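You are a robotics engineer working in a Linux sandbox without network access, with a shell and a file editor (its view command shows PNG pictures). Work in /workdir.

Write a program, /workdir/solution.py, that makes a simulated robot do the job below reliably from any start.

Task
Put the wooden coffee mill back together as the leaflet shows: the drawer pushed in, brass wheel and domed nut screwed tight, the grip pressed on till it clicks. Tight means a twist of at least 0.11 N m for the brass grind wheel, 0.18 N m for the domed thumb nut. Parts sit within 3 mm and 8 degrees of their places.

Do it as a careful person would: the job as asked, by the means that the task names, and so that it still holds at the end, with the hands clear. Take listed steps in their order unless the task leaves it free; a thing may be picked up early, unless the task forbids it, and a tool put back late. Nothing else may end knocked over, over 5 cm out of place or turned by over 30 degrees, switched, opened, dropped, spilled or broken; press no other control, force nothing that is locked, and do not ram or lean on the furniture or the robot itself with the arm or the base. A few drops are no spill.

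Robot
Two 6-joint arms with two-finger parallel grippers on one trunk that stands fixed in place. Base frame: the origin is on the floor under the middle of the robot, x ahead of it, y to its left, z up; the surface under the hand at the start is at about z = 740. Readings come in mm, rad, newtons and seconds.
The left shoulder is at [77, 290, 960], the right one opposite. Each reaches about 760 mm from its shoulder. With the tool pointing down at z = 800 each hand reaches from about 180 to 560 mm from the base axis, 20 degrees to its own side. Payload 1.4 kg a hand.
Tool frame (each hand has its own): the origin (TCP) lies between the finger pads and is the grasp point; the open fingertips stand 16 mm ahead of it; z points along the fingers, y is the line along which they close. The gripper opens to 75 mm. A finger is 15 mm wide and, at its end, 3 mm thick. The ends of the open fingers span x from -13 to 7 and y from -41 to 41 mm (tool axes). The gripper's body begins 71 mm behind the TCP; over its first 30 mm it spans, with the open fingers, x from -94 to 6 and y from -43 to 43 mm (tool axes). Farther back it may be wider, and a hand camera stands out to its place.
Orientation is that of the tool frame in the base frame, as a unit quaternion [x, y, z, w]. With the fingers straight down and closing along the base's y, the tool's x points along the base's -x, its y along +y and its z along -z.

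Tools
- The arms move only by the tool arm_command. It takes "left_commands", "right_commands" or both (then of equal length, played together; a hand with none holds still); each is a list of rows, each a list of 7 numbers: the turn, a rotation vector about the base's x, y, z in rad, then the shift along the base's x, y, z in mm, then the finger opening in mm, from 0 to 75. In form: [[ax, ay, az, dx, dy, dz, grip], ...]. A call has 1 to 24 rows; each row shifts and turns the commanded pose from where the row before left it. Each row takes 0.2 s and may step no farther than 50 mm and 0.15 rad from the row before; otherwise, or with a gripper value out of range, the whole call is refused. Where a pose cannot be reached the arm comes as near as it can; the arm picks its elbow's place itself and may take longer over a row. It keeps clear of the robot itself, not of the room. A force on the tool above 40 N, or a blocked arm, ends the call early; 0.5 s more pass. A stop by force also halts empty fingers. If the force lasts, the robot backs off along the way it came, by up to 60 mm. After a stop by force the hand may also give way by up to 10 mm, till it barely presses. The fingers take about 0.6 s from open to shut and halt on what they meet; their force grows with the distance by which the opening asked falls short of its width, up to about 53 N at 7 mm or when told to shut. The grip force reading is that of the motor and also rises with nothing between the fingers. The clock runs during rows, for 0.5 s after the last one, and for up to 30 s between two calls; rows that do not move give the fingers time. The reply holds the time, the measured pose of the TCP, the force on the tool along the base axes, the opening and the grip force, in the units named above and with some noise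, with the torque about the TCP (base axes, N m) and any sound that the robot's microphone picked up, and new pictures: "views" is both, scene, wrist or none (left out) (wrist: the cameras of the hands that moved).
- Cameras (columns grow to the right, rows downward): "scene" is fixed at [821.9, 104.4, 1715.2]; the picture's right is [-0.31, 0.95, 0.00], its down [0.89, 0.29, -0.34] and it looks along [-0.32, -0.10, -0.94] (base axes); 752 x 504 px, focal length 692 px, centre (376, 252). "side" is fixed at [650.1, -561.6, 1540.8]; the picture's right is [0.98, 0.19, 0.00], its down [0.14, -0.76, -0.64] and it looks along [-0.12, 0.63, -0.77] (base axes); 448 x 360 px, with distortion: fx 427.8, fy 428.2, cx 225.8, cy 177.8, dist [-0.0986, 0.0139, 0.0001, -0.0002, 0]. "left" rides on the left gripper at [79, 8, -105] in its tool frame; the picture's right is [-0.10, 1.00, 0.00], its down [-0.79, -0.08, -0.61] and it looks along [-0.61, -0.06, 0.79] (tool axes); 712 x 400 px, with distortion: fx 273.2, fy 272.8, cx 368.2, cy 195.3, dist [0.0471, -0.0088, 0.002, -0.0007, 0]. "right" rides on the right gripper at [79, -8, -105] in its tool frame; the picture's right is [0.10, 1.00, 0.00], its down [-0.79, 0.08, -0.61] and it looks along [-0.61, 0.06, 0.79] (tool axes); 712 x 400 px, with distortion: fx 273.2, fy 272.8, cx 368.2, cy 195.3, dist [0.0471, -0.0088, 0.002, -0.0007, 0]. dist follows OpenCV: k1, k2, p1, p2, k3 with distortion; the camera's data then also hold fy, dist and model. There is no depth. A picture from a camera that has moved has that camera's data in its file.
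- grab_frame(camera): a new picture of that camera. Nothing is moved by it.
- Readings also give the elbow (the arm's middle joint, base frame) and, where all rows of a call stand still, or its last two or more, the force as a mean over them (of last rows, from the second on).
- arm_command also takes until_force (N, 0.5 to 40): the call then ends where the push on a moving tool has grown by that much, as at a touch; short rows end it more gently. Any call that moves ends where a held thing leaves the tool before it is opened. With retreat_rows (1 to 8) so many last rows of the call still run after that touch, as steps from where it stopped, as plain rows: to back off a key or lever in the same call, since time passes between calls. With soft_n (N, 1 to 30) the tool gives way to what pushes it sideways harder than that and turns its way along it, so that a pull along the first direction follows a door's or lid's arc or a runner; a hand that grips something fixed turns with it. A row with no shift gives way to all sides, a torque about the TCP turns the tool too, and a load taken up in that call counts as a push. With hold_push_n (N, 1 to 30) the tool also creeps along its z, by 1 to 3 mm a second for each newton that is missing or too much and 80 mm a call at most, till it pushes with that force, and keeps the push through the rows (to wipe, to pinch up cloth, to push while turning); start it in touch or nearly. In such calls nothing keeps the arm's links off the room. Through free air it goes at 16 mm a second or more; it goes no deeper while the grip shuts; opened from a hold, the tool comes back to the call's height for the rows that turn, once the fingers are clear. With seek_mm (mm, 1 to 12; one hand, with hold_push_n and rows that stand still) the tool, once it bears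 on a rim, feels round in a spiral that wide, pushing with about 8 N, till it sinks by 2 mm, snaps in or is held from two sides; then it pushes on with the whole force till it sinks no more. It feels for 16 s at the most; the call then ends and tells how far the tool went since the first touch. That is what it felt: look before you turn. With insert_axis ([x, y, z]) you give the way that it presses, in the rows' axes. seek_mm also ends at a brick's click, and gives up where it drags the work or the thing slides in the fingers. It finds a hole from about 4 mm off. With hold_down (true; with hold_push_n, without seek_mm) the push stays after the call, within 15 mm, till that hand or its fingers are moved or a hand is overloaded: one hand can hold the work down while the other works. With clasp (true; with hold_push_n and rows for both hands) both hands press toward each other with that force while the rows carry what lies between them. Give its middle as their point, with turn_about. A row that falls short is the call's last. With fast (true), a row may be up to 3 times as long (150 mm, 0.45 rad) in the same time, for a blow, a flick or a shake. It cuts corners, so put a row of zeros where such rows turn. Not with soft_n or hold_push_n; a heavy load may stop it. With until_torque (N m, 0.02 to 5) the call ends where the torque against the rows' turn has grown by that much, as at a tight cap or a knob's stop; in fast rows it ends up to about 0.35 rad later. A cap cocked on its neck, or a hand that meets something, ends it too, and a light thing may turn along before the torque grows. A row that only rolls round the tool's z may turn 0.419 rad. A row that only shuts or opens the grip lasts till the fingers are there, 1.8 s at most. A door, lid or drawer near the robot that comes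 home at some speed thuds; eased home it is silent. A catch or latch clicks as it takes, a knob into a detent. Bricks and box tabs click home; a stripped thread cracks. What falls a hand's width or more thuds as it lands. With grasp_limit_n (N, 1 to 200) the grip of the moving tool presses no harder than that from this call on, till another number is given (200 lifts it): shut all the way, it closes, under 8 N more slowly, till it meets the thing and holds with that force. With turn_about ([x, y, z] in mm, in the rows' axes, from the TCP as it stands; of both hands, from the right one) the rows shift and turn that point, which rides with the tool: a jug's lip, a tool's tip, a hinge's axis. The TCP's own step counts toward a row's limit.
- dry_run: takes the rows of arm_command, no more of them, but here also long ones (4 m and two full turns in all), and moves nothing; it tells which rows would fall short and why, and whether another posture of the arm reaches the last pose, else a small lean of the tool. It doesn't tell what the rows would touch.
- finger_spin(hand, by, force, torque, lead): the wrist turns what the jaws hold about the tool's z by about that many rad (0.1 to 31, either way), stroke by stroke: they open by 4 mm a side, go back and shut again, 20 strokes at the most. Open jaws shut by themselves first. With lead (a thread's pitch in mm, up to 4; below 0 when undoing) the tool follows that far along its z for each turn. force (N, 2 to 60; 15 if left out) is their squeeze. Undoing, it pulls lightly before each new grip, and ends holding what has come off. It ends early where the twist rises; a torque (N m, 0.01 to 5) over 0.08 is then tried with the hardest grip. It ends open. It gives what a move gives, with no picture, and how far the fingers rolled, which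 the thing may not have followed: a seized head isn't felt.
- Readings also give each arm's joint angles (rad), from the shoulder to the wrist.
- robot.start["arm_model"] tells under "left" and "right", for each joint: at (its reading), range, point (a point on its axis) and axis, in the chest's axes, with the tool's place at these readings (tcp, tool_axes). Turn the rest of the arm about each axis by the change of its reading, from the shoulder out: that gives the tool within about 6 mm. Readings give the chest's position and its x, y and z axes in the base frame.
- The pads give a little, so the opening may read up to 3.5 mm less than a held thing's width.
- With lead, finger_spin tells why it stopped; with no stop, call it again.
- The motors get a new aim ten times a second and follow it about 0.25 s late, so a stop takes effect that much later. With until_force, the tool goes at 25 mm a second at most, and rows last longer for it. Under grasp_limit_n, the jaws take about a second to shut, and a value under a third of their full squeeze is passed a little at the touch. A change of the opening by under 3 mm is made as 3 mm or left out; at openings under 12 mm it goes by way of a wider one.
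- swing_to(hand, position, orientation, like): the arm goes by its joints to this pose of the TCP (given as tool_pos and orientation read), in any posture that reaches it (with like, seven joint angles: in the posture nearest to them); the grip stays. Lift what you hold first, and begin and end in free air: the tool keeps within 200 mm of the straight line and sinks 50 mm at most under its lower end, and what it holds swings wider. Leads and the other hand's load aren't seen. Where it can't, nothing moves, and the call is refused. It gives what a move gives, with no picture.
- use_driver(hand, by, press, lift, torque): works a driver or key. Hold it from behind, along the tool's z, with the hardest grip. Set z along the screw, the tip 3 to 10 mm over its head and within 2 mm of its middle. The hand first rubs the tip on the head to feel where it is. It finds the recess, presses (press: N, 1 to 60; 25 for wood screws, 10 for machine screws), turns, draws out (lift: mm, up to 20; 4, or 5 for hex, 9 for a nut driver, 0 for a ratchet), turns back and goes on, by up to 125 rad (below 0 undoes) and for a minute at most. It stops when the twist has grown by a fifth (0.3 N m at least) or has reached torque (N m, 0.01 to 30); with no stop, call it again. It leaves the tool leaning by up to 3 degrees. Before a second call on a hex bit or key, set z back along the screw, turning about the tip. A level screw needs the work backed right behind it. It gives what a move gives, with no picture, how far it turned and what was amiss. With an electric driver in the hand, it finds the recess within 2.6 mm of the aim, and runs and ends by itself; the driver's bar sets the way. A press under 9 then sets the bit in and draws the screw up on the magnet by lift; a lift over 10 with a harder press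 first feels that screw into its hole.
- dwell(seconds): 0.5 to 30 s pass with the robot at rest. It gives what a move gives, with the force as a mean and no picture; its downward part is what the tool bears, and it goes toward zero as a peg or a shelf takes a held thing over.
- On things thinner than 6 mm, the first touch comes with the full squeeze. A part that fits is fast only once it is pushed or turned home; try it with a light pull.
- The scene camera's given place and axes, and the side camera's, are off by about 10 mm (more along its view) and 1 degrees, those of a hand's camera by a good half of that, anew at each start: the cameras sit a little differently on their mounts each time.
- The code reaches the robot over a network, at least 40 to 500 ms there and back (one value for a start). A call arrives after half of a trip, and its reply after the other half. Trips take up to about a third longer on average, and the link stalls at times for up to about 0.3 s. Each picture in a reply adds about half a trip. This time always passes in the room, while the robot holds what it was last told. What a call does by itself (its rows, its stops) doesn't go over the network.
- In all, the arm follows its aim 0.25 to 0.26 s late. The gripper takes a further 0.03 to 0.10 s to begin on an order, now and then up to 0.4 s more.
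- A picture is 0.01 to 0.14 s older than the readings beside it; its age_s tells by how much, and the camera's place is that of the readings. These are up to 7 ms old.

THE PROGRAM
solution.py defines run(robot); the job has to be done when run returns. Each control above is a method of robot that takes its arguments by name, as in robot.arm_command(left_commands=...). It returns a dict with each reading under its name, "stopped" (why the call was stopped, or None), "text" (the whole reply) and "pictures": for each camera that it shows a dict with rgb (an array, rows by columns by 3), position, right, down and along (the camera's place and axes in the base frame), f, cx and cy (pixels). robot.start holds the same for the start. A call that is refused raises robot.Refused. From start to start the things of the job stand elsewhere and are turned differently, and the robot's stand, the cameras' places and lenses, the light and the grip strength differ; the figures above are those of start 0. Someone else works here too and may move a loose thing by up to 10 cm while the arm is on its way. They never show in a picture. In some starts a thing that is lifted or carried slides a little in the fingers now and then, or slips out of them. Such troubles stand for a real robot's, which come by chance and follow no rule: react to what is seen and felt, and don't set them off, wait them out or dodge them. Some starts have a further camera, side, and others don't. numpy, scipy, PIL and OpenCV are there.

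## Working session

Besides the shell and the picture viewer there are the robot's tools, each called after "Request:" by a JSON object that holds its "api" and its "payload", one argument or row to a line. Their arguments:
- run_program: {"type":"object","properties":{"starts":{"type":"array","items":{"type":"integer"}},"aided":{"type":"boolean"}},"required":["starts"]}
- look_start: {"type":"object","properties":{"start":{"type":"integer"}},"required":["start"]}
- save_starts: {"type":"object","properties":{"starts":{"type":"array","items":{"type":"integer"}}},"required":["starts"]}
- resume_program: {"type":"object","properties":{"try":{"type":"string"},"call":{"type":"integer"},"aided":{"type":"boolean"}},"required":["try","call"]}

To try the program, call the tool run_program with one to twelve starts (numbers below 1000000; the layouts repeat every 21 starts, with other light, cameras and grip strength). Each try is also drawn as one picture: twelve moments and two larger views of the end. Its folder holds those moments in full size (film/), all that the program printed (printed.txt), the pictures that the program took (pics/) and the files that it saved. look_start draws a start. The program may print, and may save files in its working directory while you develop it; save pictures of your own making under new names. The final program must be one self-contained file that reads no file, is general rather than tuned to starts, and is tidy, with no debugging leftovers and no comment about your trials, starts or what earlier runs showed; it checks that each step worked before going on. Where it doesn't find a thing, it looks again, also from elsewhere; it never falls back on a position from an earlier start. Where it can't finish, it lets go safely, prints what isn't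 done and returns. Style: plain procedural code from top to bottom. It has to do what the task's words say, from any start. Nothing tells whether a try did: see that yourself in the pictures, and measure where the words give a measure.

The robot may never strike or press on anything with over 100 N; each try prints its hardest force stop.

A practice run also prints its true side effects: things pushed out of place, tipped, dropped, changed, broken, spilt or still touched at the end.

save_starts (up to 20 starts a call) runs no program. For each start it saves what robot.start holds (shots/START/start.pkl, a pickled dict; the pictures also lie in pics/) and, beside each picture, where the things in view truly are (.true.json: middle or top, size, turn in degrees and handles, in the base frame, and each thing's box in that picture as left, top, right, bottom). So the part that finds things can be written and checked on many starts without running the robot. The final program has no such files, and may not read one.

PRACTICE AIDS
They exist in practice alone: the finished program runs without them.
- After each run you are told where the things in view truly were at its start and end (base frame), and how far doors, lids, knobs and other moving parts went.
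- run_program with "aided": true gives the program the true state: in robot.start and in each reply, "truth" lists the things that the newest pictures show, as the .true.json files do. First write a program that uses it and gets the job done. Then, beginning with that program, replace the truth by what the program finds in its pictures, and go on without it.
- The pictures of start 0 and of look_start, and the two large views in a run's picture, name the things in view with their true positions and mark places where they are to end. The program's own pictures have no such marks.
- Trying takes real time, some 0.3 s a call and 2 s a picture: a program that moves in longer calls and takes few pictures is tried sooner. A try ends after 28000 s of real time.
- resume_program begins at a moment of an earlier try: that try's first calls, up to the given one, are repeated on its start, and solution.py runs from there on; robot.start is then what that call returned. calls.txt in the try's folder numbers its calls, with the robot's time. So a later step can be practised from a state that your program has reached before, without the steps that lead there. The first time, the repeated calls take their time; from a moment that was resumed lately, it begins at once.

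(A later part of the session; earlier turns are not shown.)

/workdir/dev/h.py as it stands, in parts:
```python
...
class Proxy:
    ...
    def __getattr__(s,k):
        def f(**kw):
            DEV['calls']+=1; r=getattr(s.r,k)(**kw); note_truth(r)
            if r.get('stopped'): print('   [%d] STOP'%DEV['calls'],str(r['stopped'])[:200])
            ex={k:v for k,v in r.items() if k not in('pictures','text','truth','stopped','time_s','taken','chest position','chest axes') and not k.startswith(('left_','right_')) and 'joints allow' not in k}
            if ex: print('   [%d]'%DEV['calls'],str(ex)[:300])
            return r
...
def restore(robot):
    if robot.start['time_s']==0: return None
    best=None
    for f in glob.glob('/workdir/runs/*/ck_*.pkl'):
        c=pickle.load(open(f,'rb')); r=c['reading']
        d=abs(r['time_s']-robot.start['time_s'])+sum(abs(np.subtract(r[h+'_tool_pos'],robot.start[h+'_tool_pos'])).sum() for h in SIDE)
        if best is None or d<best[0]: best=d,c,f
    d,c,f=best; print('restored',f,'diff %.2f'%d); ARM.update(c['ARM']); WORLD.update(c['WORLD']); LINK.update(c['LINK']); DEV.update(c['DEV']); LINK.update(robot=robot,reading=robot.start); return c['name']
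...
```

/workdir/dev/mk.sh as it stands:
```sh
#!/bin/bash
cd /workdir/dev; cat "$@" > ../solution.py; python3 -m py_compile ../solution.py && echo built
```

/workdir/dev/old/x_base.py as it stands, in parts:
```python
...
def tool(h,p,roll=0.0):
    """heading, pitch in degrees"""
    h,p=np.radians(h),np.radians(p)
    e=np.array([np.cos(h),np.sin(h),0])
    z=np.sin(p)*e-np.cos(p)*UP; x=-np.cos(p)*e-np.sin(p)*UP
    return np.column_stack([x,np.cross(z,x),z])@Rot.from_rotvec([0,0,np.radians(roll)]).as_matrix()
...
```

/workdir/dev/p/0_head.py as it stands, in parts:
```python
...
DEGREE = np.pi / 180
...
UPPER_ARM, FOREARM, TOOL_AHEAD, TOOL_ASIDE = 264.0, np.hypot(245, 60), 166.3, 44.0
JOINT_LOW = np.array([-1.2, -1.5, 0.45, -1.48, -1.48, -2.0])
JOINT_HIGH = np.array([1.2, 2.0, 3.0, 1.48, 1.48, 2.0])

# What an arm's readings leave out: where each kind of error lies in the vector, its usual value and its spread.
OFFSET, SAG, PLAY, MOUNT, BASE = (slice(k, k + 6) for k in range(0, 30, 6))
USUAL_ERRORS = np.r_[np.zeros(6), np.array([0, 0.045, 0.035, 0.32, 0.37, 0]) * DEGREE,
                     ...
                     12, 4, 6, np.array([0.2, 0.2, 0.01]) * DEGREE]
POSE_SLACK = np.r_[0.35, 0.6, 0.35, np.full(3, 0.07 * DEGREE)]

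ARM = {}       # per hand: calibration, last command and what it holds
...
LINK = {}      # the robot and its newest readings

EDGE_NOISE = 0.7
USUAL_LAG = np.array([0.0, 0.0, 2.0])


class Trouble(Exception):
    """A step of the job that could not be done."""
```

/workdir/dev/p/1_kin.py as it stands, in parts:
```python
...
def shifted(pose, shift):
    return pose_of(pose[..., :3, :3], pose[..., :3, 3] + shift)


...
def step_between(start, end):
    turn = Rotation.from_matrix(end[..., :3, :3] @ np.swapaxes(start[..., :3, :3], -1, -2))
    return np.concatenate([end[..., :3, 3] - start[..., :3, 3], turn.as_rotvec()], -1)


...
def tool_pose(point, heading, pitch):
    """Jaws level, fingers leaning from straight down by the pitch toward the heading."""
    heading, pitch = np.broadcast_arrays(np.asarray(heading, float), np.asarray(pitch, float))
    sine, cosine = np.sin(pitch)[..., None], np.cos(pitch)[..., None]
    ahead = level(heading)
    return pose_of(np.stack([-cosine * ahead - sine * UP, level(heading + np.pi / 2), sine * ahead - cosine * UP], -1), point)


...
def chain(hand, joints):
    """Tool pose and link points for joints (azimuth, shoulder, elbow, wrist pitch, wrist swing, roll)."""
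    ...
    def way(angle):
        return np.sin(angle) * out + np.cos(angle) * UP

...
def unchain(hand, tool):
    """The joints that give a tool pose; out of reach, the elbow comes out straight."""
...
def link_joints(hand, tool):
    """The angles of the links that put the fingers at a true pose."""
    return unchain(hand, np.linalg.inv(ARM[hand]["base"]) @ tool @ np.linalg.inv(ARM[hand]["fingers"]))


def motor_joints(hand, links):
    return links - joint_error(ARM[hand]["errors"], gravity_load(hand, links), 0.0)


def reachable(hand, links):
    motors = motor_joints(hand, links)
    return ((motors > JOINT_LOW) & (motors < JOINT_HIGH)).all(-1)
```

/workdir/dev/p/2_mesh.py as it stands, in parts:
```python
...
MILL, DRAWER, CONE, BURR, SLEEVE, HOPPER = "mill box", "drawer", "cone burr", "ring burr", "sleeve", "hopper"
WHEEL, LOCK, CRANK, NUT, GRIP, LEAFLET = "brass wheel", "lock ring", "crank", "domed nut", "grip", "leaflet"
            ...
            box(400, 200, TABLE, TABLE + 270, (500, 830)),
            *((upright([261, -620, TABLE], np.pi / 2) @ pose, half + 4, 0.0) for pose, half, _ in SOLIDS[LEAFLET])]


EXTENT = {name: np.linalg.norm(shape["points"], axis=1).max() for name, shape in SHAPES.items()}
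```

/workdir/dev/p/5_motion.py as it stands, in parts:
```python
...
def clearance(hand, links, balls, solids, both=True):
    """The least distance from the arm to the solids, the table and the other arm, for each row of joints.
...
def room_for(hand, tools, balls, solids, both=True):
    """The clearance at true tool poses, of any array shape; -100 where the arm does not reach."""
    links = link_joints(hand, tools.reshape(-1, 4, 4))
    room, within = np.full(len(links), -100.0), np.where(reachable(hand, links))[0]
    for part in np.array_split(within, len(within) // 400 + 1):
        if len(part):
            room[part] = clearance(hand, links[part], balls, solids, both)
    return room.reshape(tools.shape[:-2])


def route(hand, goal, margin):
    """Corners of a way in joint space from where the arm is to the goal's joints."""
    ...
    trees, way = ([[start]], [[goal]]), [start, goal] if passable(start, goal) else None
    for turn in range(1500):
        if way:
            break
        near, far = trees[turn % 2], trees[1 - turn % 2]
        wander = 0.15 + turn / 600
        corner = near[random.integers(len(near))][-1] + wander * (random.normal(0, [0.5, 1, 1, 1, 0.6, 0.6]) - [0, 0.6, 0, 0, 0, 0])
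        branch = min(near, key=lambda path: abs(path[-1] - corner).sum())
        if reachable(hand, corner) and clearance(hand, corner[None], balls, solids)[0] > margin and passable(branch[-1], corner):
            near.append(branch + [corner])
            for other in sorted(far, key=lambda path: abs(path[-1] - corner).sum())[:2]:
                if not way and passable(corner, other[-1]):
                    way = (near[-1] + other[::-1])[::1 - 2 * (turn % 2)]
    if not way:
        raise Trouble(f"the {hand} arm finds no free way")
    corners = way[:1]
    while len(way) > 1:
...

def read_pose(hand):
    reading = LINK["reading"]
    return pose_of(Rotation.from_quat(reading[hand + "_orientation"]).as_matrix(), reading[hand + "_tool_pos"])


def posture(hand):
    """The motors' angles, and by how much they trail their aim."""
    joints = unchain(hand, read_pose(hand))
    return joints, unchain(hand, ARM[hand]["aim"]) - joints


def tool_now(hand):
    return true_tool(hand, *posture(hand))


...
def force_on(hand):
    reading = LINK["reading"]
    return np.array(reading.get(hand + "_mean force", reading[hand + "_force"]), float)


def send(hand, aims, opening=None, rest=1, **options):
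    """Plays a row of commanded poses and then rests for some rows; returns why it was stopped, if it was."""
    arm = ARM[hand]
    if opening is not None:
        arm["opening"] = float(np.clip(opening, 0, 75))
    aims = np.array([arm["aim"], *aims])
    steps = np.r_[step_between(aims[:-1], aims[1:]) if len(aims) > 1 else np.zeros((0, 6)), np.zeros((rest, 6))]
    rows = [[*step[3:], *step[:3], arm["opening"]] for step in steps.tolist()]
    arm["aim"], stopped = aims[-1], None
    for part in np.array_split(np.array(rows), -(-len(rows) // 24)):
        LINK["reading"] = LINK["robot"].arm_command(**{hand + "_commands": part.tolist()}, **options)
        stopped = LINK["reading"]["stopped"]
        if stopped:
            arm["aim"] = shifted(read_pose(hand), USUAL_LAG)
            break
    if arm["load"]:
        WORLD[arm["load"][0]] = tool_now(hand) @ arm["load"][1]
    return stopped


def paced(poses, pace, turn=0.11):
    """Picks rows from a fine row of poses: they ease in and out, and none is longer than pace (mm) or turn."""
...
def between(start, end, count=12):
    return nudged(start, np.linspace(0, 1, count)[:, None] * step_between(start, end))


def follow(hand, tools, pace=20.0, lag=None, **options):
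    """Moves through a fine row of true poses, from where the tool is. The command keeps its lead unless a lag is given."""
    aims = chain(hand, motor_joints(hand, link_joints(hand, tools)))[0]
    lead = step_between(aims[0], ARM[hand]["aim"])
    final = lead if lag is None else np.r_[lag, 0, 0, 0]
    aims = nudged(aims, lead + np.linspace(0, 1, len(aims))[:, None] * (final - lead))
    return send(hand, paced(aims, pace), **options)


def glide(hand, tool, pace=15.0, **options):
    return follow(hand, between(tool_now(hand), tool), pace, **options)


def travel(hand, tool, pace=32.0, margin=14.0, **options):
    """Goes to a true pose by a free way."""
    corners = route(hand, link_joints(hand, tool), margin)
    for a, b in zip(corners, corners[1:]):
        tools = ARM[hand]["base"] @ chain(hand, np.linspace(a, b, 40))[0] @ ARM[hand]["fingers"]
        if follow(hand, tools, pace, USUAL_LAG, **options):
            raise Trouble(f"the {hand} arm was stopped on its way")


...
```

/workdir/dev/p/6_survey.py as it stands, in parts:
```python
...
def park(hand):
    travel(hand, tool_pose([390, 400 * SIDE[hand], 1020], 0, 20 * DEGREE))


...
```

Request:
{"api": "resume_program", "payload": {
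  "try": "010_start7",
  "call": 30
}}

```text
start 7: the program ran to its end; ended at 106 s after 29 calls; force stops 0; side effects: none; picture: runs/014_start7/film.png
truly, at the start (base frame, mm): table mill box middle [471.0, -4.0, 835.0], turned 103.0 degrees; cone burr middle [550.0, -126.0, 753.0], turned 72.0 degrees; ring burr middle [470.0, -129.0, 750.0], turned 121.0 degrees; white sleeve middle [584.0, -198.0, 751.0], turned 61.0 degrees; green hopper middle [434.0, -252.0, 764.0], turned 94.0 degrees; red lock ring middle [405.0, 160.0, 744.0], turned 79.0 degrees; black crank middle [510.0, 205.0, 751.0], turned 122.0 degrees; grounds tray middle [688.0, -62.0, 759.0], turned 10.0 degrees; brass grind wheel middle [410.0, 109.0, 746.0], turned 76.0 degrees; domed thumb nut middle [622.0, 51.0, 751.0], turned 111.0 degrees; wooden crank grip middle [517.0, 122.0, 759.0], turned 70.0 degrees; leaflet middle [261.0, -620.0, 873.0], turned 90.0 degrees; leaflet middle [269.0, 3.0, 873.0], turned 91.0 degrees; blue clock rim middle [490.0, -415.0, 749.0], turned 90.0 degrees; tide clock case middle [515.0, -620.0, 760.0], turned 90.0 degrees; clock cell middle [644.0, -485.0, 755.0], turned 90.0 degrees
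truly, at the end (base frame, mm): table mill box middle [471.0, -4.0, 835.0], turned 103.0 degrees; cone burr middle [550.0, -126.0, 753.0], turned 72.0 degrees; ring burr middle [470.0, -129.0, 750.0], turned 121.0 degrees; white sleeve middle [584.0, -198.0, 751.0], turned 61.0 degrees; green hopper middle [434.0, -252.0, 764.0], turned 94.0 degrees; red lock ring middle [405.0, 160.0, 744.0], turned 79.0 degrees; black crank middle [510.0, 205.0, 751.0], turned 122.0 degrees; grounds tray middle [688.0, -62.0, 759.0], turned 10.0 degrees; brass grind wheel middle [410.0, 109.0, 746.0], turned 76.0 degrees; domed thumb nut middle [622.0, 51.0, 751.0], turned 111.0 degrees; wooden crank grip middle [517.0, 122.0, 759.0], turned 70.0 degrees; blue clock rim middle [490.0, -415.0, 749.0], turned 90.0 degrees; leaflet middle [261.0, -620.0, 873.0], turned 90.0 degrees; tide clock case middle [515.0, -620.0, 760.0], turned 90.0 degrees; red clock hand middle [634.0, -393.0, 746.0], turned 160.0 degrees; clock cell middle [644.0, -485.0, 755.0], turned 90.0 degrees
[1.15 0.7  0.8 ] [1.14 0.72 0.79] [645. 357. 826.] [-2.6 -0.3 -0.2] 0.01 54.0
[1.15 0.6  0.8 ] [1.15 0.6  0.79] [669. 362. 860.] [-1.5 -0.3 -0.6] -0.02 56.2
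[1.15 0.5  0.8 ] [1.16 0.48 0.81] [687. 364. 893.] [-1.5 -0.1 -0.1] 0.02 58.4
[1.15 0.45 0.8 ] [1.17 0.44 0.8 ] [694. 364. 905.] [ 0.6 -0.2 -0.1] 0.04 60.3
[1.15 0.4  0.8 ] [1.15 0.43 0.79] [699. 365. 923.] [-0.7  0.  -0.8] 0.0 62.3
[1.15 0.35 0.8 ] [1.13 0.5  0.79] [690. 364. 908.] [-15.1  -1.5  -5. ] 0.01 64.3
[1.35 0.7  0.8 ] [1.28 0.68 0.75] [640. 358. 761.] [ 0.2 -0.5 10.2] 0.05 68.9
[1.35 0.6  0.8 ] [1.31 0.61 0.8 ] [642. 359. 763.] [ 0.9 -0.1  5.9] 0.06 71.0
[1.35 0.5  0.8 ] [1.36 0.51 0.8 ] [658. 361. 767.] [ 1.4 -0.1  0.1] -0.01 73.2
[1.35 0.45 0.8 ] [1.35 0.46 0.79] [672. 360. 788.] [-2.2 -0.4  0.2] 0.09 75.2
[1.35 0.4  0.8 ] [1.33 0.5  0.78] [668. 361. 788.] [-12.6  -1.1  -1.1] -0.01 77.2
[1.35 0.35 0.8 ] [1.34 0.54 0.78] [660. 361. 772.] [-22.1  -2.3  -1.9] 0.01 79.1
[0.9 0.7 0.8] [0.91 0.66 0.82] [662. 362. 976.] [3.2 0.7 0.7] 0.0 82.3
[0.9 0.6 0.8] [0.89 0.63 0.78] [ 674.  362. 1005.] [1.7 0.1 0.7] 0.0 84.5
[0.9 0.5 0.8] [0.89 0.53 0.77] [ 684.  364. 1046.] [ 0.2 -0.   0. ] -0.02 86.6
[0.9  0.45 0.8 ] [0.91 0.46 0.8 ] [ 687.  364. 1059.] [1.4 0.2 0.4] 0.0 88.6
[0.9 0.4 0.8] [0.89 0.43 0.78] [ 689.  364. 1088.] [-0.2 -0.3  0. ] 0.02 90.5
[0.9  0.35 0.8 ] [0.89 0.41 0.77] [ 691.  364. 1098.] [1.4 0.5 0.6] 0.03 92.5
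[1.09 0.45 1.  ] [1.08 0.47 0.98] [654. 360. 924.] [ 1.1 -0.1  0. ] -0.01 96.1
[1.09 0.45 1.1 ] [1.08 0.48 1.08] [632. 357. 918.] [-1.6 -0.3 -0.5] 0.01 98.1
[1.09 0.45 1.2 ] [1.08 0.5  1.18] [606. 355. 906.] [1.8 0.3 0.4] 0.01 100.0
[1.09 0.45 1.3 ] [1.09 0.46 1.29] [584. 353. 906.] [-1.8 -0.2 -0.6] -0.01 102.0
[1.09 0.45 1.4 ] [1.08 0.44 1.31] [583. 353. 915.] [ 0.2  0.5 -0.3] -0.2 104.0
[1.09 0.45 1.48] [1.1  0.46 1.35] [571. 352. 899.] [-0.7 -0.2 -1.2] -0.2 105.8
```

```bash
cd /workdir/runs/014*; cat printed.txt | cut -c1-150 | head -14; ls pics
```

```text
[1.15 0.7  0.8 ] [1.14 0.72 0.79] [645. 357. 826.] [-2.6 -0.3 -0.2] 0.01 54.0
[1.15 0.6  0.8 ] [1.15 0.6  0.79] [669. 362. 860.] [-1.5 -0.3 -0.6] -0.02 56.2
[1.15 0.5  0.8 ] [1.16 0.48 0.81] [687. 364. 893.] [-1.5 -0.1 -0.1] 0.02 58.4
[1.15 0.45 0.8 ] [1.17 0.44 0.8 ] [694. 364. 905.] [ 0.6 -0.2 -0.1] 0.04 60.3
[1.15 0.4  0.8 ] [1.15 0.43 0.79] [699. 365. 923.] [-0.7  0.  -0.8] 0.0 62.3
[1.15 0.35 0.8 ] [1.13 0.5  0.79] [690. 364. 908.] [-15.1  -1.5  -5. ] 0.01 64.3
[1.35 0.7  0.8 ] [1.28 0.68 0.75] [640. 358. 761.] [ 0.2 -0.5 10.2] 0.05 68.9
[1.35 0.6  0.8 ] [1.31 0.61 0.8 ] [642. 359. 763.] [ 0.9 -0.1  5.9] 0.06 71.0
[1.35 0.5  0.8 ] [1.36 0.51 0.8 ] [658. 361. 767.] [ 1.4 -0.1  0.1] -0.01 73.2
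[1.35 0.45 0.8 ] [1.35 0.46 0.79] [672. 360. 788.] [-2.2 -0.4  0.2] 0.09 75.2
[1.35 0.4  0.8 ] [1.33 0.5  0.78] [668. 361. 788.] [-12.6  -1.1  -1.1] -0.01 77.2
[1.35 0.35 0.8 ] [1.34 0.54 0.78] [660. 361. 772.] [-22.1  -2.3  -1.9] 0.01 79.1
[0.9 0.7 0.8] [0.91 0.66 0.82] [662. 362. 976.] [3.2 0.7 0.7] 0.0 82.3
[0.9 0.6 0.8] [0.89 0.63 0.78] [ 674.  362. 1005.] [1.7 0.1 0.7] 0.0 84.5
050_scene.json
050_scene.png
051_side.json
051_side.png
076_scene.json
076_scene.png
077_side.json
077_side.png
```

```bash
cd /workdir/dev; python3 - <<'E'
s=open('p/0_head.py').read()
s=s.replace("USUAL_LAG = np.array([0.0, 0.0, 2.0])\n","")
s=s.replace("JOINT_LOW = np.array([-1.2, -1.5, 0.45, -1.48, -1.48, -2.0])\nJOINT_HIGH = np.array([1.2, 2.0, 3.0, 1.48, 1.48, 2.0])","JOINT_LOW = np.array([-1.2, -1.5, 0.48, -1.45, -1.45, -1.98])\nJOINT_HIGH = np.array([1.2, 2.0, 3.0, 1.45, 1.45, 1.98])")
open('p/0_head.py','w').write(s)
s=open('p/1_kin.py').read()
s=s.replace('''    motors = motor_joints(hand, links)
    return ((motors > JOINT_LOW) & (motors < JOINT_HIGH)).all(-1)''','''    """Whether the joints are within their range; a stretched arm bends its wrist less far."""
    motors = motor_joints(hand, links)
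    return ((motors > JOINT_LOW) & (motors < JOINT_HIGH)).all(-1) & (motors[..., 3] < 1.05 + 0.42 * motors[..., 2])''')
open('p/1_kin.py','w').write(s)
s=open('p/5_motion.py').read()
s=s.replace("shifted(read_pose(hand), USUAL_LAG)","read_pose(hand)").replace("follow(hand, tools, pace, USUAL_LAG, **options)","follow(hand, tools, pace, np.zeros(3), **options)")
open('p/5_motion.py','w').write(s)
s=open('h.py').read()
s=s.replace("'time_s','taken',","'time_s','taken','stops so far',").replace("'joints allow' not in k","'joints allow' not in k and 'stopped in' not in k")
s+='''def jrep(h,tag=''):
    j,l=posture(h); r=LINK['reading']
    print(tag,'p',tool_now(h)[:3,3],'jlag',np.degrees(l),'F',force_on(h),'T',np.round(np.array(r[h+'_torque'])*100),'gap',r[h+'_finger_gap'],r[h+'_grasp_force'])
'''
open('h.py','w').write(s)
E
cat > e6.py <<'E'
def run(robot):
    robot=Proxy(robot); restore(robot); h='left'
    travel(h,tool_pose([570,345,790],0,42*DEGREE),opening=0); glide(h,tool_pose([570,345,756],0,42*DEGREE),8); jrep(h)
    for k in range(3): send(h,[shifted(ARM[h]['aim'],[0,0,-3])],rest=2); jrep(h,'down')
    q=unchain(h,ARM[h]['aim']); print(q)
    def go(d):
        send(h,paced(chain(h,np.linspace(unchain(h,ARM[h]['aim']),q+d,20))[0],8),rest=3); jrep(h,str(d))
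    for w in (.03,.06,.1,.15,.2,0): go([0,0,0,w,0,0])
    for w in (.03,.06): go([0,w,0,0,0,0])
    for w in (.03,.06,.1,0): go([0,.06,0,0,w,0])
    for w in (.1,.2,0): go([0,.06,0,0,0,w])
    for w in (.01,.02,0): go([w,.06,0,0,0,0])
    go([0,0,0,0,0,0])
    for w in (.03,.06): go([0,0,w,0,0,0])
E
./mk.sh p/*.py h.py e6.py
```

```text
built
```

Request:
{"api": "resume_program", "payload": {
  "try": "010_start1",
  "call": 76
}}

```text
start 1: the program ran to its end; ended at 198 s after 26 calls; force stops 0; side effects: none; picture: runs/015_start1/film.png
truly, at the start (base frame, mm): table mill box middle [524.0, -15.0, 835.0], turned 87.0 degrees; cone burr middle [518.0, -150.0, 753.0], turned 118.0 degrees; ring burr middle [438.0, -157.0, 750.0], turned 74.0 degrees; white sleeve middle [528.0, -219.0, 751.0], turned 88.0 degrees; green hopper middle [437.0, -252.0, 764.0], turned 90.0 degrees; red lock ring middle [446.0, 145.0, 744.0], turned 80.0 degrees; black crank middle [547.0, 153.0, 751.0], turned 66.0 degrees; grounds tray middle [655.0, -159.0, 759.0], turned 21.0 degrees; brass grind wheel middle [458.0, 93.0, 746.0], turned 105.0 degrees; domed thumb nut middle [679.0, 117.0, 751.0], turned 68.0 degrees; wooden crank grip middle [734.0, 121.0, 759.0], turned 99.0 degrees; leaflet middle [261.0, -620.0, 873.0], turned 90.0 degrees; blue clock rim middle [490.0, -415.0, 749.0], turned 90.0 degrees; deck board middle [380.0, 730.0, 747.0], turned 180.0 degrees; tide clock case middle [515.0, -620.0, 760.0], turned 90.0 degrees
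truly, at the end (base frame, mm): table mill box middle [524.0, -15.0, 835.0], turned 87.0 degrees; cone burr middle [518.0, -150.0, 753.0], turned 118.0 degrees; ring burr middle [438.0, -157.0, 750.0], turned 74.0 degrees; white sleeve middle [528.0, -219.0, 751.0], turned 88.0 degrees; green hopper middle [437.0, -252.0, 764.0], turned 90.0 degrees; red lock ring middle [446.0, 145.0, 744.0], turned 80.0 degrees; black crank middle [547.0, 153.0, 751.0], turned 66.0 degrees; grounds tray middle [655.0, -159.0, 759.0], turned 21.0 degrees; brass grind wheel middle [458.0, 93.0, 746.0], turned 105.0 degrees; domed thumb nut middle [679.0, 117.0, 751.0], turned 68.0 degrees; wooden crank grip middle [734.0, 121.0, 759.0], turned 99.0 degrees; blue clock rim middle [490.0, -415.0, 749.0], turned 90.0 degrees; leaflet middle [261.0, -620.0, 873.0], turned 90.0 degrees; red clock hand middle [633.0, -393.0, 746.0], turned 160.0 degrees; tide clock case middle [515.0, -620.0, 760.0], turned 90.0 degrees; clock cell middle [644.0, -485.0, 755.0], turned 90.0 degrees
. -1. -1.] gap 0.0 38.6
[0, 0, 0, 0.1, 0, 0] p [571.2 341.9 755.8] jlag [ 0.1  1.4  0.6  3.4 -0.2 -0.1] F [1.6 0.4 2.5] T [ 1. -3. -1.] gap 0.0 38.8
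[0, 0, 0, 0.15, 0, 0] p [570.  342.9 755.8] jlag [-0.   1.5  0.8  5.5 -0.1 -0.1] F [1.4 0.3 3.1] T [ 0. -2.  2.] gap 0.0 38.7
[0, 0, 0, 0.2, 0, 0] p [567.5 342.2 755.6] jlag [ 0.1  1.6  1.3  6.7 -0.3  0. ] F [ 3.4 -0.1  3.5] T [ 1. -9.  1.] gap 0.0 38.6
[0, 0, 0, 0, 0, 0] p [571.5 341.8 755.9] jlag [ 0.1  1.6 -0.2 -0.8 -0.2  0.2] F [-0.5  0.2  1.5] T [ 1.  7. -3.] gap 0.0 38.4
[0, 0.03, 0, 0, 0, 0] p [572.  341.6 754.8] jlag [ 0.1  3.   0.  -0.9 -0.2  0.2] F [-7.5 -0.2 11.5] T [-1.  6. -1.] gap 0.0 39.0
[0, 0.06, 0, 0, 0, 0] p [571.8 341.9 753.8] jlag [ 0.   4.6 -0.  -0.7 -0.1  0.3] F [-10.8  -0.5  17.1] T [-2. 12.  0.] gap 0.0 38.2
[0, 0.06, 0, 0, 0.03, 0] p [571.9 342.3 754.1] jlag [ 0.2  4.6  0.1 -0.9  0.8  0.4] F [-11.8  -1.   17.5] T [-7.  6. -1.] gap 0.0 38.5
[0, 0.06, 0, 0, 0.06, 0] p [571.7 343.7 754. ] jlag [ 0.2  4.6  0.1 -1.   1.9  0.4] F [-12.6  -1.9  18.8] T [-9.  8. -8.] gap 0.0 38.5
[0, 0.06, 0, 0, 0.1, 0] p [571.8 343.1 754. ] jlag [ 0.7  4.6  0.3 -1.3  2.5  0.6] F [-11.8  -3.   18. ] T [-12.   9.  -5.] gap 0.0 39.2
[0, 0.06, 0, 0, 0, 0] p [572.1 342.8 754.1] jlag [-0.   4.6  0.2 -1.1 -0.1  0.2] F [-9.5 -0.4 15.8] T [-2. 11.  1.] gap 0.0 38.4
[0, 0.06, 0, 0, 0, 0.1] p [572.5 343.2 754.1] jlag [ 0.1  4.6  0.2 -1.   0.7  0.7] F [-10.2  -1.1  16.6] T [-4. 11.  0.] gap 0.0 38.4
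[0, 0.06, 0, 0, 0, 0.2] p [573.3 343.5 753.8] jlag [ 0.2  4.5 -0.  -0.5  1.5  0.6] F [-10.8  -1.6  16.5] T [-8. 10.  2.] gap 0.0 38.9
[0, 0.06, 0, 0, 0, 0] p [574.3 342.9 754.1] jlag [-0.1  4.3  0.4 -0.5  0.2 -0.2] F [-10.1  -0.6  16. ] T [-1.  8. -3.] gap 0.0 38.3
[0.01, 0.06, 0, 0, 0, 0] p [573.8 344.  754.1] jlag [ 0.1  4.4  0.3 -0.5  0.6  0.1] F [-8.8 -0.9 14.2] T [-1.  7.  0.] gap 0.0 39.1
[0.02, 0.06, 0, 0, 0, 0] p [574.  343.9 754.1] jlag [ 0.4  4.3  0.3 -0.4  1.3  0.3] F [-9.5 -1.8 15.6] T [-5. 10.  1.] gap 0.0 38.7
[0, 0.06, 0, 0, 0, 0] p [574.3 342.8 754.1] jlag [-0.2  4.3  0.4 -0.6  0.7  0.2] F [-10.1   0.2  16.3] T [-1.  9. -1.] gap 0.0 38.4
[0, 0, 0, 0, 0, 0] p [574.5 342.1 756. ] jlag [ 0.   1.3 -0.4  0.6  0.1  0.1] F [-3.2  0.   5.5] T [0. 3. 2.] gap 0.0 38.3
[0, 0, 0.03, 0, 0, 0] p [574.  342.8 755.6] jlag [-0.   1.4  0.3  2.3 -0.1  0.3] F [-2.4 -0.1  6.4] T [-1.  3.  1.] gap 0.0 38.8
[0, 0, 0.06, 0, 0, 0] p [573.4 342.7 755.2] jlag [-0.   1.6  1.   3.9  0.   0.2] F [0.6 0.3 4.6] T [ 1. -1.  4.] gap 0.0 38.5
```

```bash
cd /workdir/runs/015*; cat printed.txt | cut -c1-190 | head -12
```

```text
restored /workdir/runs/010_start1/ck_cal.pkl diff 0.80
 p [569.8 341.2 757.5] jlag [ 0.1  0.6 -0.3 -0.1 -0.1  0.2] F [-0.4 -0.9  0.2] T [ 1. -1.  2.] gap 0.0 38.4
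down p [570.1 341.4 756.4] jlag [ 0.1  0.9 -0.4 -0.2 -0.2  0.2] F [-0.3 -0.2  0.8] T [-1.  4. -1.] gap 0.0 38.4
down p [570.9 341.7 756.1] jlag [ 0.1  1.2 -0.3 -0.5 -0.   0.1] F [-1.3  0.   2.9] T [-3.  2. -3.] gap 0.0 38.6
down p [571.4 342.  755.9] jlag [ 0.   1.6 -0.2 -0.8  0.   0.1] F [-2.4  0.1  3.4] T [1. 3. 2.] gap 0.0 38.9
[ 0.1  0.8  1.8 -0.2 -0.1  0.1]
[0, 0, 0, 0.03, 0, 0] p [571.5 341.4 755.9] jlag [ 0.1  1.5 -0.   0.5 -0.   0.1] F [-1.6  0.1  3.6] T [-2.  3.  2.] gap 0.0 38.7
[0, 0, 0, 0.06, 0, 0] p [571.3 342.5 755.9] jlag [-0.   1.5  0.1  2.  -0.1  0.2] F [-0.7  0.2  3.5] T [-5. -1. -1.] gap 0.0 38.6
[0, 0, 0, 0.1, 0, 0] p [571.2 341.9 755.8] jlag [ 0.1  1.4  0.6  3.4 -0.2 -0.1] F [1.6 0.4 2.5] T [ 1. -3. -1.] gap 0.0 38.8
[0, 0, 0, 0.15, 0, 0] p [570.  342.9 755.8] jlag [-0.   1.5  0.8  5.5 -0.1 -0.1] F [1.4 0.3 3.1] T [ 0. -2.  2.] gap 0.0 38.7
[0, 0, 0, 0.2, 0, 0] p [567.5 342.2 755.6] jlag [ 0.1  1.6  1.3  6.7 -0.3  0. ] F [ 3.4 -0.1  3.5] T [ 1. -9.  1.] gap 0.0 38.6
[0, 0, 0, 0, 0, 0] p [571.5 341.8 755.9] jlag [ 0.1  1.6 -0.2 -0.8 -0.2  0.2] F [-0.5  0.2  1.5] T [ 1.  7. -3.] gap 0.0 38.4
```

```bash
cd /workdir/dev; python3 - <<'E'
s=open('p/0_head.py').read()
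s=s.replace('''
# What an arm's readings''','''STIFFNESS = np.array([80.0, 80.0, 80.0, 10.0, 10.0, 10.0])  # N m per rad
FRICTION = np.array([0.15, 0.25, 0.3, 0.22, 0.25, 0.22]) * DEGREE

# What an arm's readings''')
s=s.replace('''POSE_SLACK =''','''EDGE_NOISE = 0.7
POSE_SLACK =''').replace('''

EDGE_NOISE = 0.7

''','''

''')
open('p/0_head.py','w').write(s)
s=open('p/1_kin.py').read()
a=s.index('def reachable')
s=s[:a]+'''def range_left(hand, links):
    """How far the joints are from the ends of their range; a stretched arm bends its wrist less far."""
    motors = motor_joints(hand, links)
    return np.minimum(np.minimum(motors - JOINT_LOW, JOINT_HIGH - motors).min(-1), 1.05 + 0.42 * motors[..., 2] - motors[..., 3])


def jacobian(hand, joints):
    """For each joint, the tool's shift (m) and turn per rad."""
    tools = chain(hand, joints[..., None, :] + 1e-5 * np.eye(7, 6))[0]
    return step_between(tools[..., 6:, :, :].repeat(6, -3).reshape(-1, 4, 4), tools[..., :6, :, :].reshape(-1, 4, 4)).reshape(
        joints.shape + (6,)) * np.repeat([1e2, 1e5], 3)


'''
open('p/1_kin.py','w').write(s)
s=open('p/5_motion.py').read()
s=s.replace('''    room, within = np.full(len(links), -100.0), np.where(reachable(hand, links))[0]
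    for part in np.array_split(within, len(within) // 400 + 1):
        if len(part):
            room[part] = clearance(hand, links[part], balls, solids, both)
    return room.reshape(tools.shape[:-2])''','''    left = range_left(hand, links)
    room, within = np.full(len(links), -100.0), np.where(left > 0)[0]
    for part in np.array_split(within, len(within) // 400 + 1):
        if len(part):
            room[part] = np.minimum(clearance(hand, links[part], balls, solids, both), 4 + 200 * left[part])
    return room.reshape(tools.shape[:-2])''')
s=s.replace("if reachable(hand, corner) and","if range_left(hand, corner) > 0 and")
a=s.index('def follow')
s=s[:a]+'''def aims_for(hand, tools, push=None):
    """The motors' angles for true poses, led by what it takes to bear the load and to push (N, N m) at the tool."""
    arm = ARM[hand]
    motors = motor_joints(hand, link_joints(hand, tools))
    wrench = np.r_[0, 0, WEIGHT.get(arm["load"][0], 0) if arm["load"] else 0, 0, 0, 0] + (0 if push is None else push)
    return motors + (jacobian(hand, motors) @ wrench[..., None])[..., 0] / STIFFNESS


def follow(hand, tools, pace=20.0, push=None, **options):
    """Moves through a fine row of true poses, which begins where the tool is."""
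    aims = aims_for(hand, tools, push)
    aims += FRICTION * np.clip(np.gradient(aims, axis=0) * len(aims) / (2 * FRICTION), -1, 1)
    aims += np.linspace(1, 0, len(aims))[:, None] * (unchain(hand, ARM[hand]["aim"]) - aims[0])
    return send(hand, paced(chain(hand, aims)[0], pace), **options)


def glide(hand, tool, pace=15.0, **options):
    return follow(hand, between(tool_now(hand), tool), pace, **options)


def travel(hand, tool, pace=32.0, margin=14.0, **options):
    """Goes to a true pose by a free way."""
    corners = route(hand, link_joints(hand, tool), margin)
    for a, b in zip(corners, corners[1:]):
        if follow(hand, ARM[hand]["base"] @ chain(hand, np.linspace(a, b, 40))[0] @ ARM[hand]["fingers"], pace, **options):
            raise Trouble(f"the {hand} arm was stopped on its way")


def settle(hand, tool, flat=0.6, high=1.0, tries=8):
    """Leads the motors till the soft arm rests at a true pose; returns whether it got there."""
    for attempt in range(tries + 1):
        now = tool_now(hand)
        miss = step_between(now, tool)
        if np.hypot(*miss[:2]) < flat and abs(miss[2]) < high and np.linalg.norm(miss[3:]) < 0.8 * DEGREE:
            return True
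        if attempt < tries:
            aim = unchain(hand, ARM[hand]["aim"])
            change = link_joints(hand, tool) - link_joints(hand, now)
            lead = aim - aims_for(hand, now)
            loose = np.clip(FRICTION - lead * np.sign(change), 0, 2 * FRICTION) * np.clip(change / (0.5 * FRICTION), -1, 1)
            send(hand, paced(chain(hand, np.linspace(aim, aim + change + 0.7 * loose, 6))[0], 15))
    return False


'''
open('p/5_motion.py','w').write(s)
s=open('p/2_mesh.py').read()
s=s.replace('''
EXTENT =''','''WEIGHT = {DRAWER: 0.4, CONE: 0.5, BURR: 0.9, HOPPER: 0.5, WHEEL: 0.6, CRANK: 0.5, NUT: 0.5}
EXTENT =''').replace("SOLIDS[LEAFLET])]\n\nWEIGHT","SOLIDS[LEAFLET])]\nWEIGHT")
open('p/2_mesh.py','w').write(s)
E
cat > e7.py <<'E'
def run(robot):
    robot=Proxy(robot); restore(robot); rng=np.random.default_rng(0)
    for h,c,hd in (('right',[500,-120,950],40),('left',[600,200,800],-20)):
        T=tool_pose(c,hd*DEGREE,42*DEGREE); travel(h,T)
        for k in range(10):
            T=shifted(T,rng.normal(0,1,3)*[2,2,0]+[0,0,-4*(k%2)])
            glide(h,T); out=[step_between(T,tool_now(h))[:3]]
            for j in range(4): settle(h,T,0.01,tries=1); out.append(step_between(T,tool_now(h))[:3])
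            print(*out,np.degrees(step_between(T,tool_now(h))[3:]))
        park(h)
E
./mk.sh p/*.py h.py e7.py
```

```text
built
```

Request:
{"api": "resume_program", "payload": {
  "try": "010_start1",
  "call": 76
}}

```text
start 1: the program ran to its end; ended at 269 s after 104 calls; force stops 0; side effects: none; picture: runs/016_start1/film.png
truly, at the start (base frame, mm): table mill box middle [524.0, -15.0, 835.0], turned 87.0 degrees; cone burr middle [518.0, -150.0, 753.0], turned 118.0 degrees; ring burr middle [438.0, -157.0, 750.0], turned 74.0 degrees; white sleeve middle [528.0, -219.0, 751.0], turned 88.0 degrees; green hopper middle [437.0, -252.0, 764.0], turned 90.0 degrees; red lock ring middle [446.0, 145.0, 744.0], turned 80.0 degrees; black crank middle [547.0, 153.0, 751.0], turned 66.0 degrees; grounds tray middle [655.0, -159.0, 759.0], turned 21.0 degrees; brass grind wheel middle [458.0, 93.0, 746.0], turned 105.0 degrees; domed thumb nut middle [679.0, 117.0, 751.0], turned 68.0 degrees; wooden crank grip middle [734.0, 121.0, 759.0], turned 99.0 degrees; leaflet middle [261.0, -620.0, 873.0], turned 90.0 degrees; blue clock rim middle [490.0, -415.0, 749.0], turned 90.0 degrees; deck board middle [380.0, 730.0, 747.0], turned 180.0 degrees; tide clock case middle [515.0, -620.0, 760.0], turned 90.0 degrees
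truly, at the end (base frame, mm): table mill box middle [524.0, -15.0, 835.0], turned 87.0 degrees; cone burr middle [518.0, -150.0, 753.0], turned 118.0 degrees; ring burr middle [438.0, -157.0, 750.0], turned 74.0 degrees; white sleeve middle [528.0, -219.0, 751.0], turned 88.0 degrees; green hopper middle [437.0, -252.0, 764.0], turned 90.0 degrees; red lock ring middle [446.0, 145.0, 744.0], turned 80.0 degrees; black crank middle [547.0, 153.0, 751.0], turned 66.0 degrees; grounds tray middle [655.0, -159.0, 759.0], turned 21.0 degrees; brass grind wheel middle [458.0, 93.0, 746.0], turned 105.0 degrees; domed thumb nut middle [679.0, 117.0, 751.0], turned 68.0 degrees; wooden crank grip middle [734.0, 121.0, 759.0], turned 99.0 degrees; blue clock rim middle [490.0, -415.0, 749.0], turned 90.0 degrees; leaflet middle [261.0, -620.0, 873.0], turned 90.0 degrees; red clock hand middle [633.0, -393.0, 746.0], turned 160.0 degrees; tide clock case middle [515.0, -620.0, 760.0], turned 90.0 degrees; clock cell middle [644.0, -485.0, 755.0], turned 90.0 degrees
restored /workdir/runs/010_start1/ck_cal.pkl diff 0.80
[-0.2 -0.7 -1.2] [1.2 0.1 1. ] [0.8 0.2 0.6] [-0.2  0.3 -0.4] [-0.4 -0.9 -0.7] [-0.1 -0.   0.2]
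[-0.9  0.3 -0.1] [ 0.5 -0.5 -0. ] [0.3 0.2 0. ] [ 0.4 -0.8 -0. ] [ 0.1  0.1 -0.2] [-0.1 -0.   0.2]
[ 1.  -0.3  0.6] [ 0.5 -0.1  0.3] [ 0.3 -0.5 -0.8] [-0.3 -0.3 -0.9] [0.7 0.1 1.9] [0.1 0.  0.1]
[ 0.2 -0.1 -1.7] [ 0.2  0.  -0.6] [0.2 0.1 1.8] [0.2 0.3 0.4] [-0.1  0.4  0.3] [0.2 0.1 0.2]
[ 0.3 -0.3 -2.2] [ 0.7 -0.7  0.4] [-0.7 -1.1 -0. ] [-0.   0.2  0.3] [ 0.3 -0.   0.5] [ 0.2 -0.   0.1]
[-0.6 -0.8 -2.6] [ 0.1 -0.4 -1.2] [ 1.  -0.6  0.3] [-0.  -0.5  0.4] [-0.2  0.9  0.7] [ 0.1  0.1 -0.4]
[ 0.2 -0.9  0.2] [ 0.4 -1.5  0.3] [1.7 0.4 0.9] [-0.1  1.2 -1. ] [ 0.1  0.7 -0.5] [0.  0.2 0.1]
[ 0.  -0.4  0.1] [ 1.4 -1.4 -1.6] [-0.1  0.7 -2.5] [-0.4  0.5  0.3] [-0.2 -0.4  0.7] [ 0.1 -0.  -0.2]
[0.4 0.2 0.8] [ 0.4 -0.1 -0.9] [-0.  -0.8 -1.3] [-0.   0.3 -0.7] [-1.9  1.3 -1. ] [-0.1  0.3  0.4]
[ 0.3 -0.8 -1.7] [ 0.3 -0.4 -1.4] [-0.6  1.3 -0.3] [-0.1 -0.3  1.5] [-0.1  0.6  0.8] [-0.1 -0.2  0.1]
[-1.4  0.7 -2.5] [-1.1  0.3 -1. ] [ 1.2 -0.5  1.3] [-0.8 -0.   0.5] [-0.6  0.2  0. ] [0.1 0.2 0.1]
[-0.3 -0.1 -0.2] [ 1. -0.  0.] [-1.4  0.4 -0.9] [ 1.  -0.4  0.9] [-1.1  0.1 -1.2] [ 0.2  0.1 -0.1]
[-0.4 -0.5 -1.8] [-1.   1.9 -0.5] [-1.7 -0.2 -0.3] [ 2.  -0.4  3.5] [ 0.6 -0.  -0.2] [ 0.1  0.  -0. ]
[0.6 0.4 1.5] [ 0.2 -1.3 -0. ] [-0.7 -0.4 -0.9] [-1.3 -1.6 -0.8] [-0.4  1.1 -1.8] [ 0.1 -0.1  0.4]
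[ 0.1 -1.3  1.7] [-0.4 -0.8 -0.3] [1.  1.5 0.5] [-0.1  0.2 -0.2] [-0.3 -0.1 -0.3] [ 0.   0.2 -0.3]
[-1.5 -1.1 -0.4] [-1.1  0.7 -0.5] [0.6 0.7 0.4] [0.4 0.  0.9] [-0.4  1.3 -1.8] [-0.2  0.1  0.4]
[ 1.5 -1.2  2. ] [-0.8  1.2 -1.2] [ 0.3  0.5 -0.2] [-0.1  0.4 -0.3] [-0.2 -1.2  0.6] [ 0.3  0.1 -0.3]
[ 0.   1.2 -0. ] [-0.6 -0.3 -1.3] [-0.  -1.2  1.5] [ 0.5  1.7 -0.4] [-0.8 -0.1 -1.8] [-0.  -0.   0.1]
[-1.4  1.7 -3.5] [ 0.   0.  -0.2] [0.6 0.2 2.4] [ 0.2 -0.1  1.6] [ 0.4 -0.2  2.1] [-0.3  0.1  0.1]
[-0.4  0.4  0.2] [ 0.5 -0.2  0.1] [-0.2  0.2 -1. ] [-1.2 -0.  -1.5] [ 0.2  0.3 -0.4] [ 0.3 -0.1  0.3]
```

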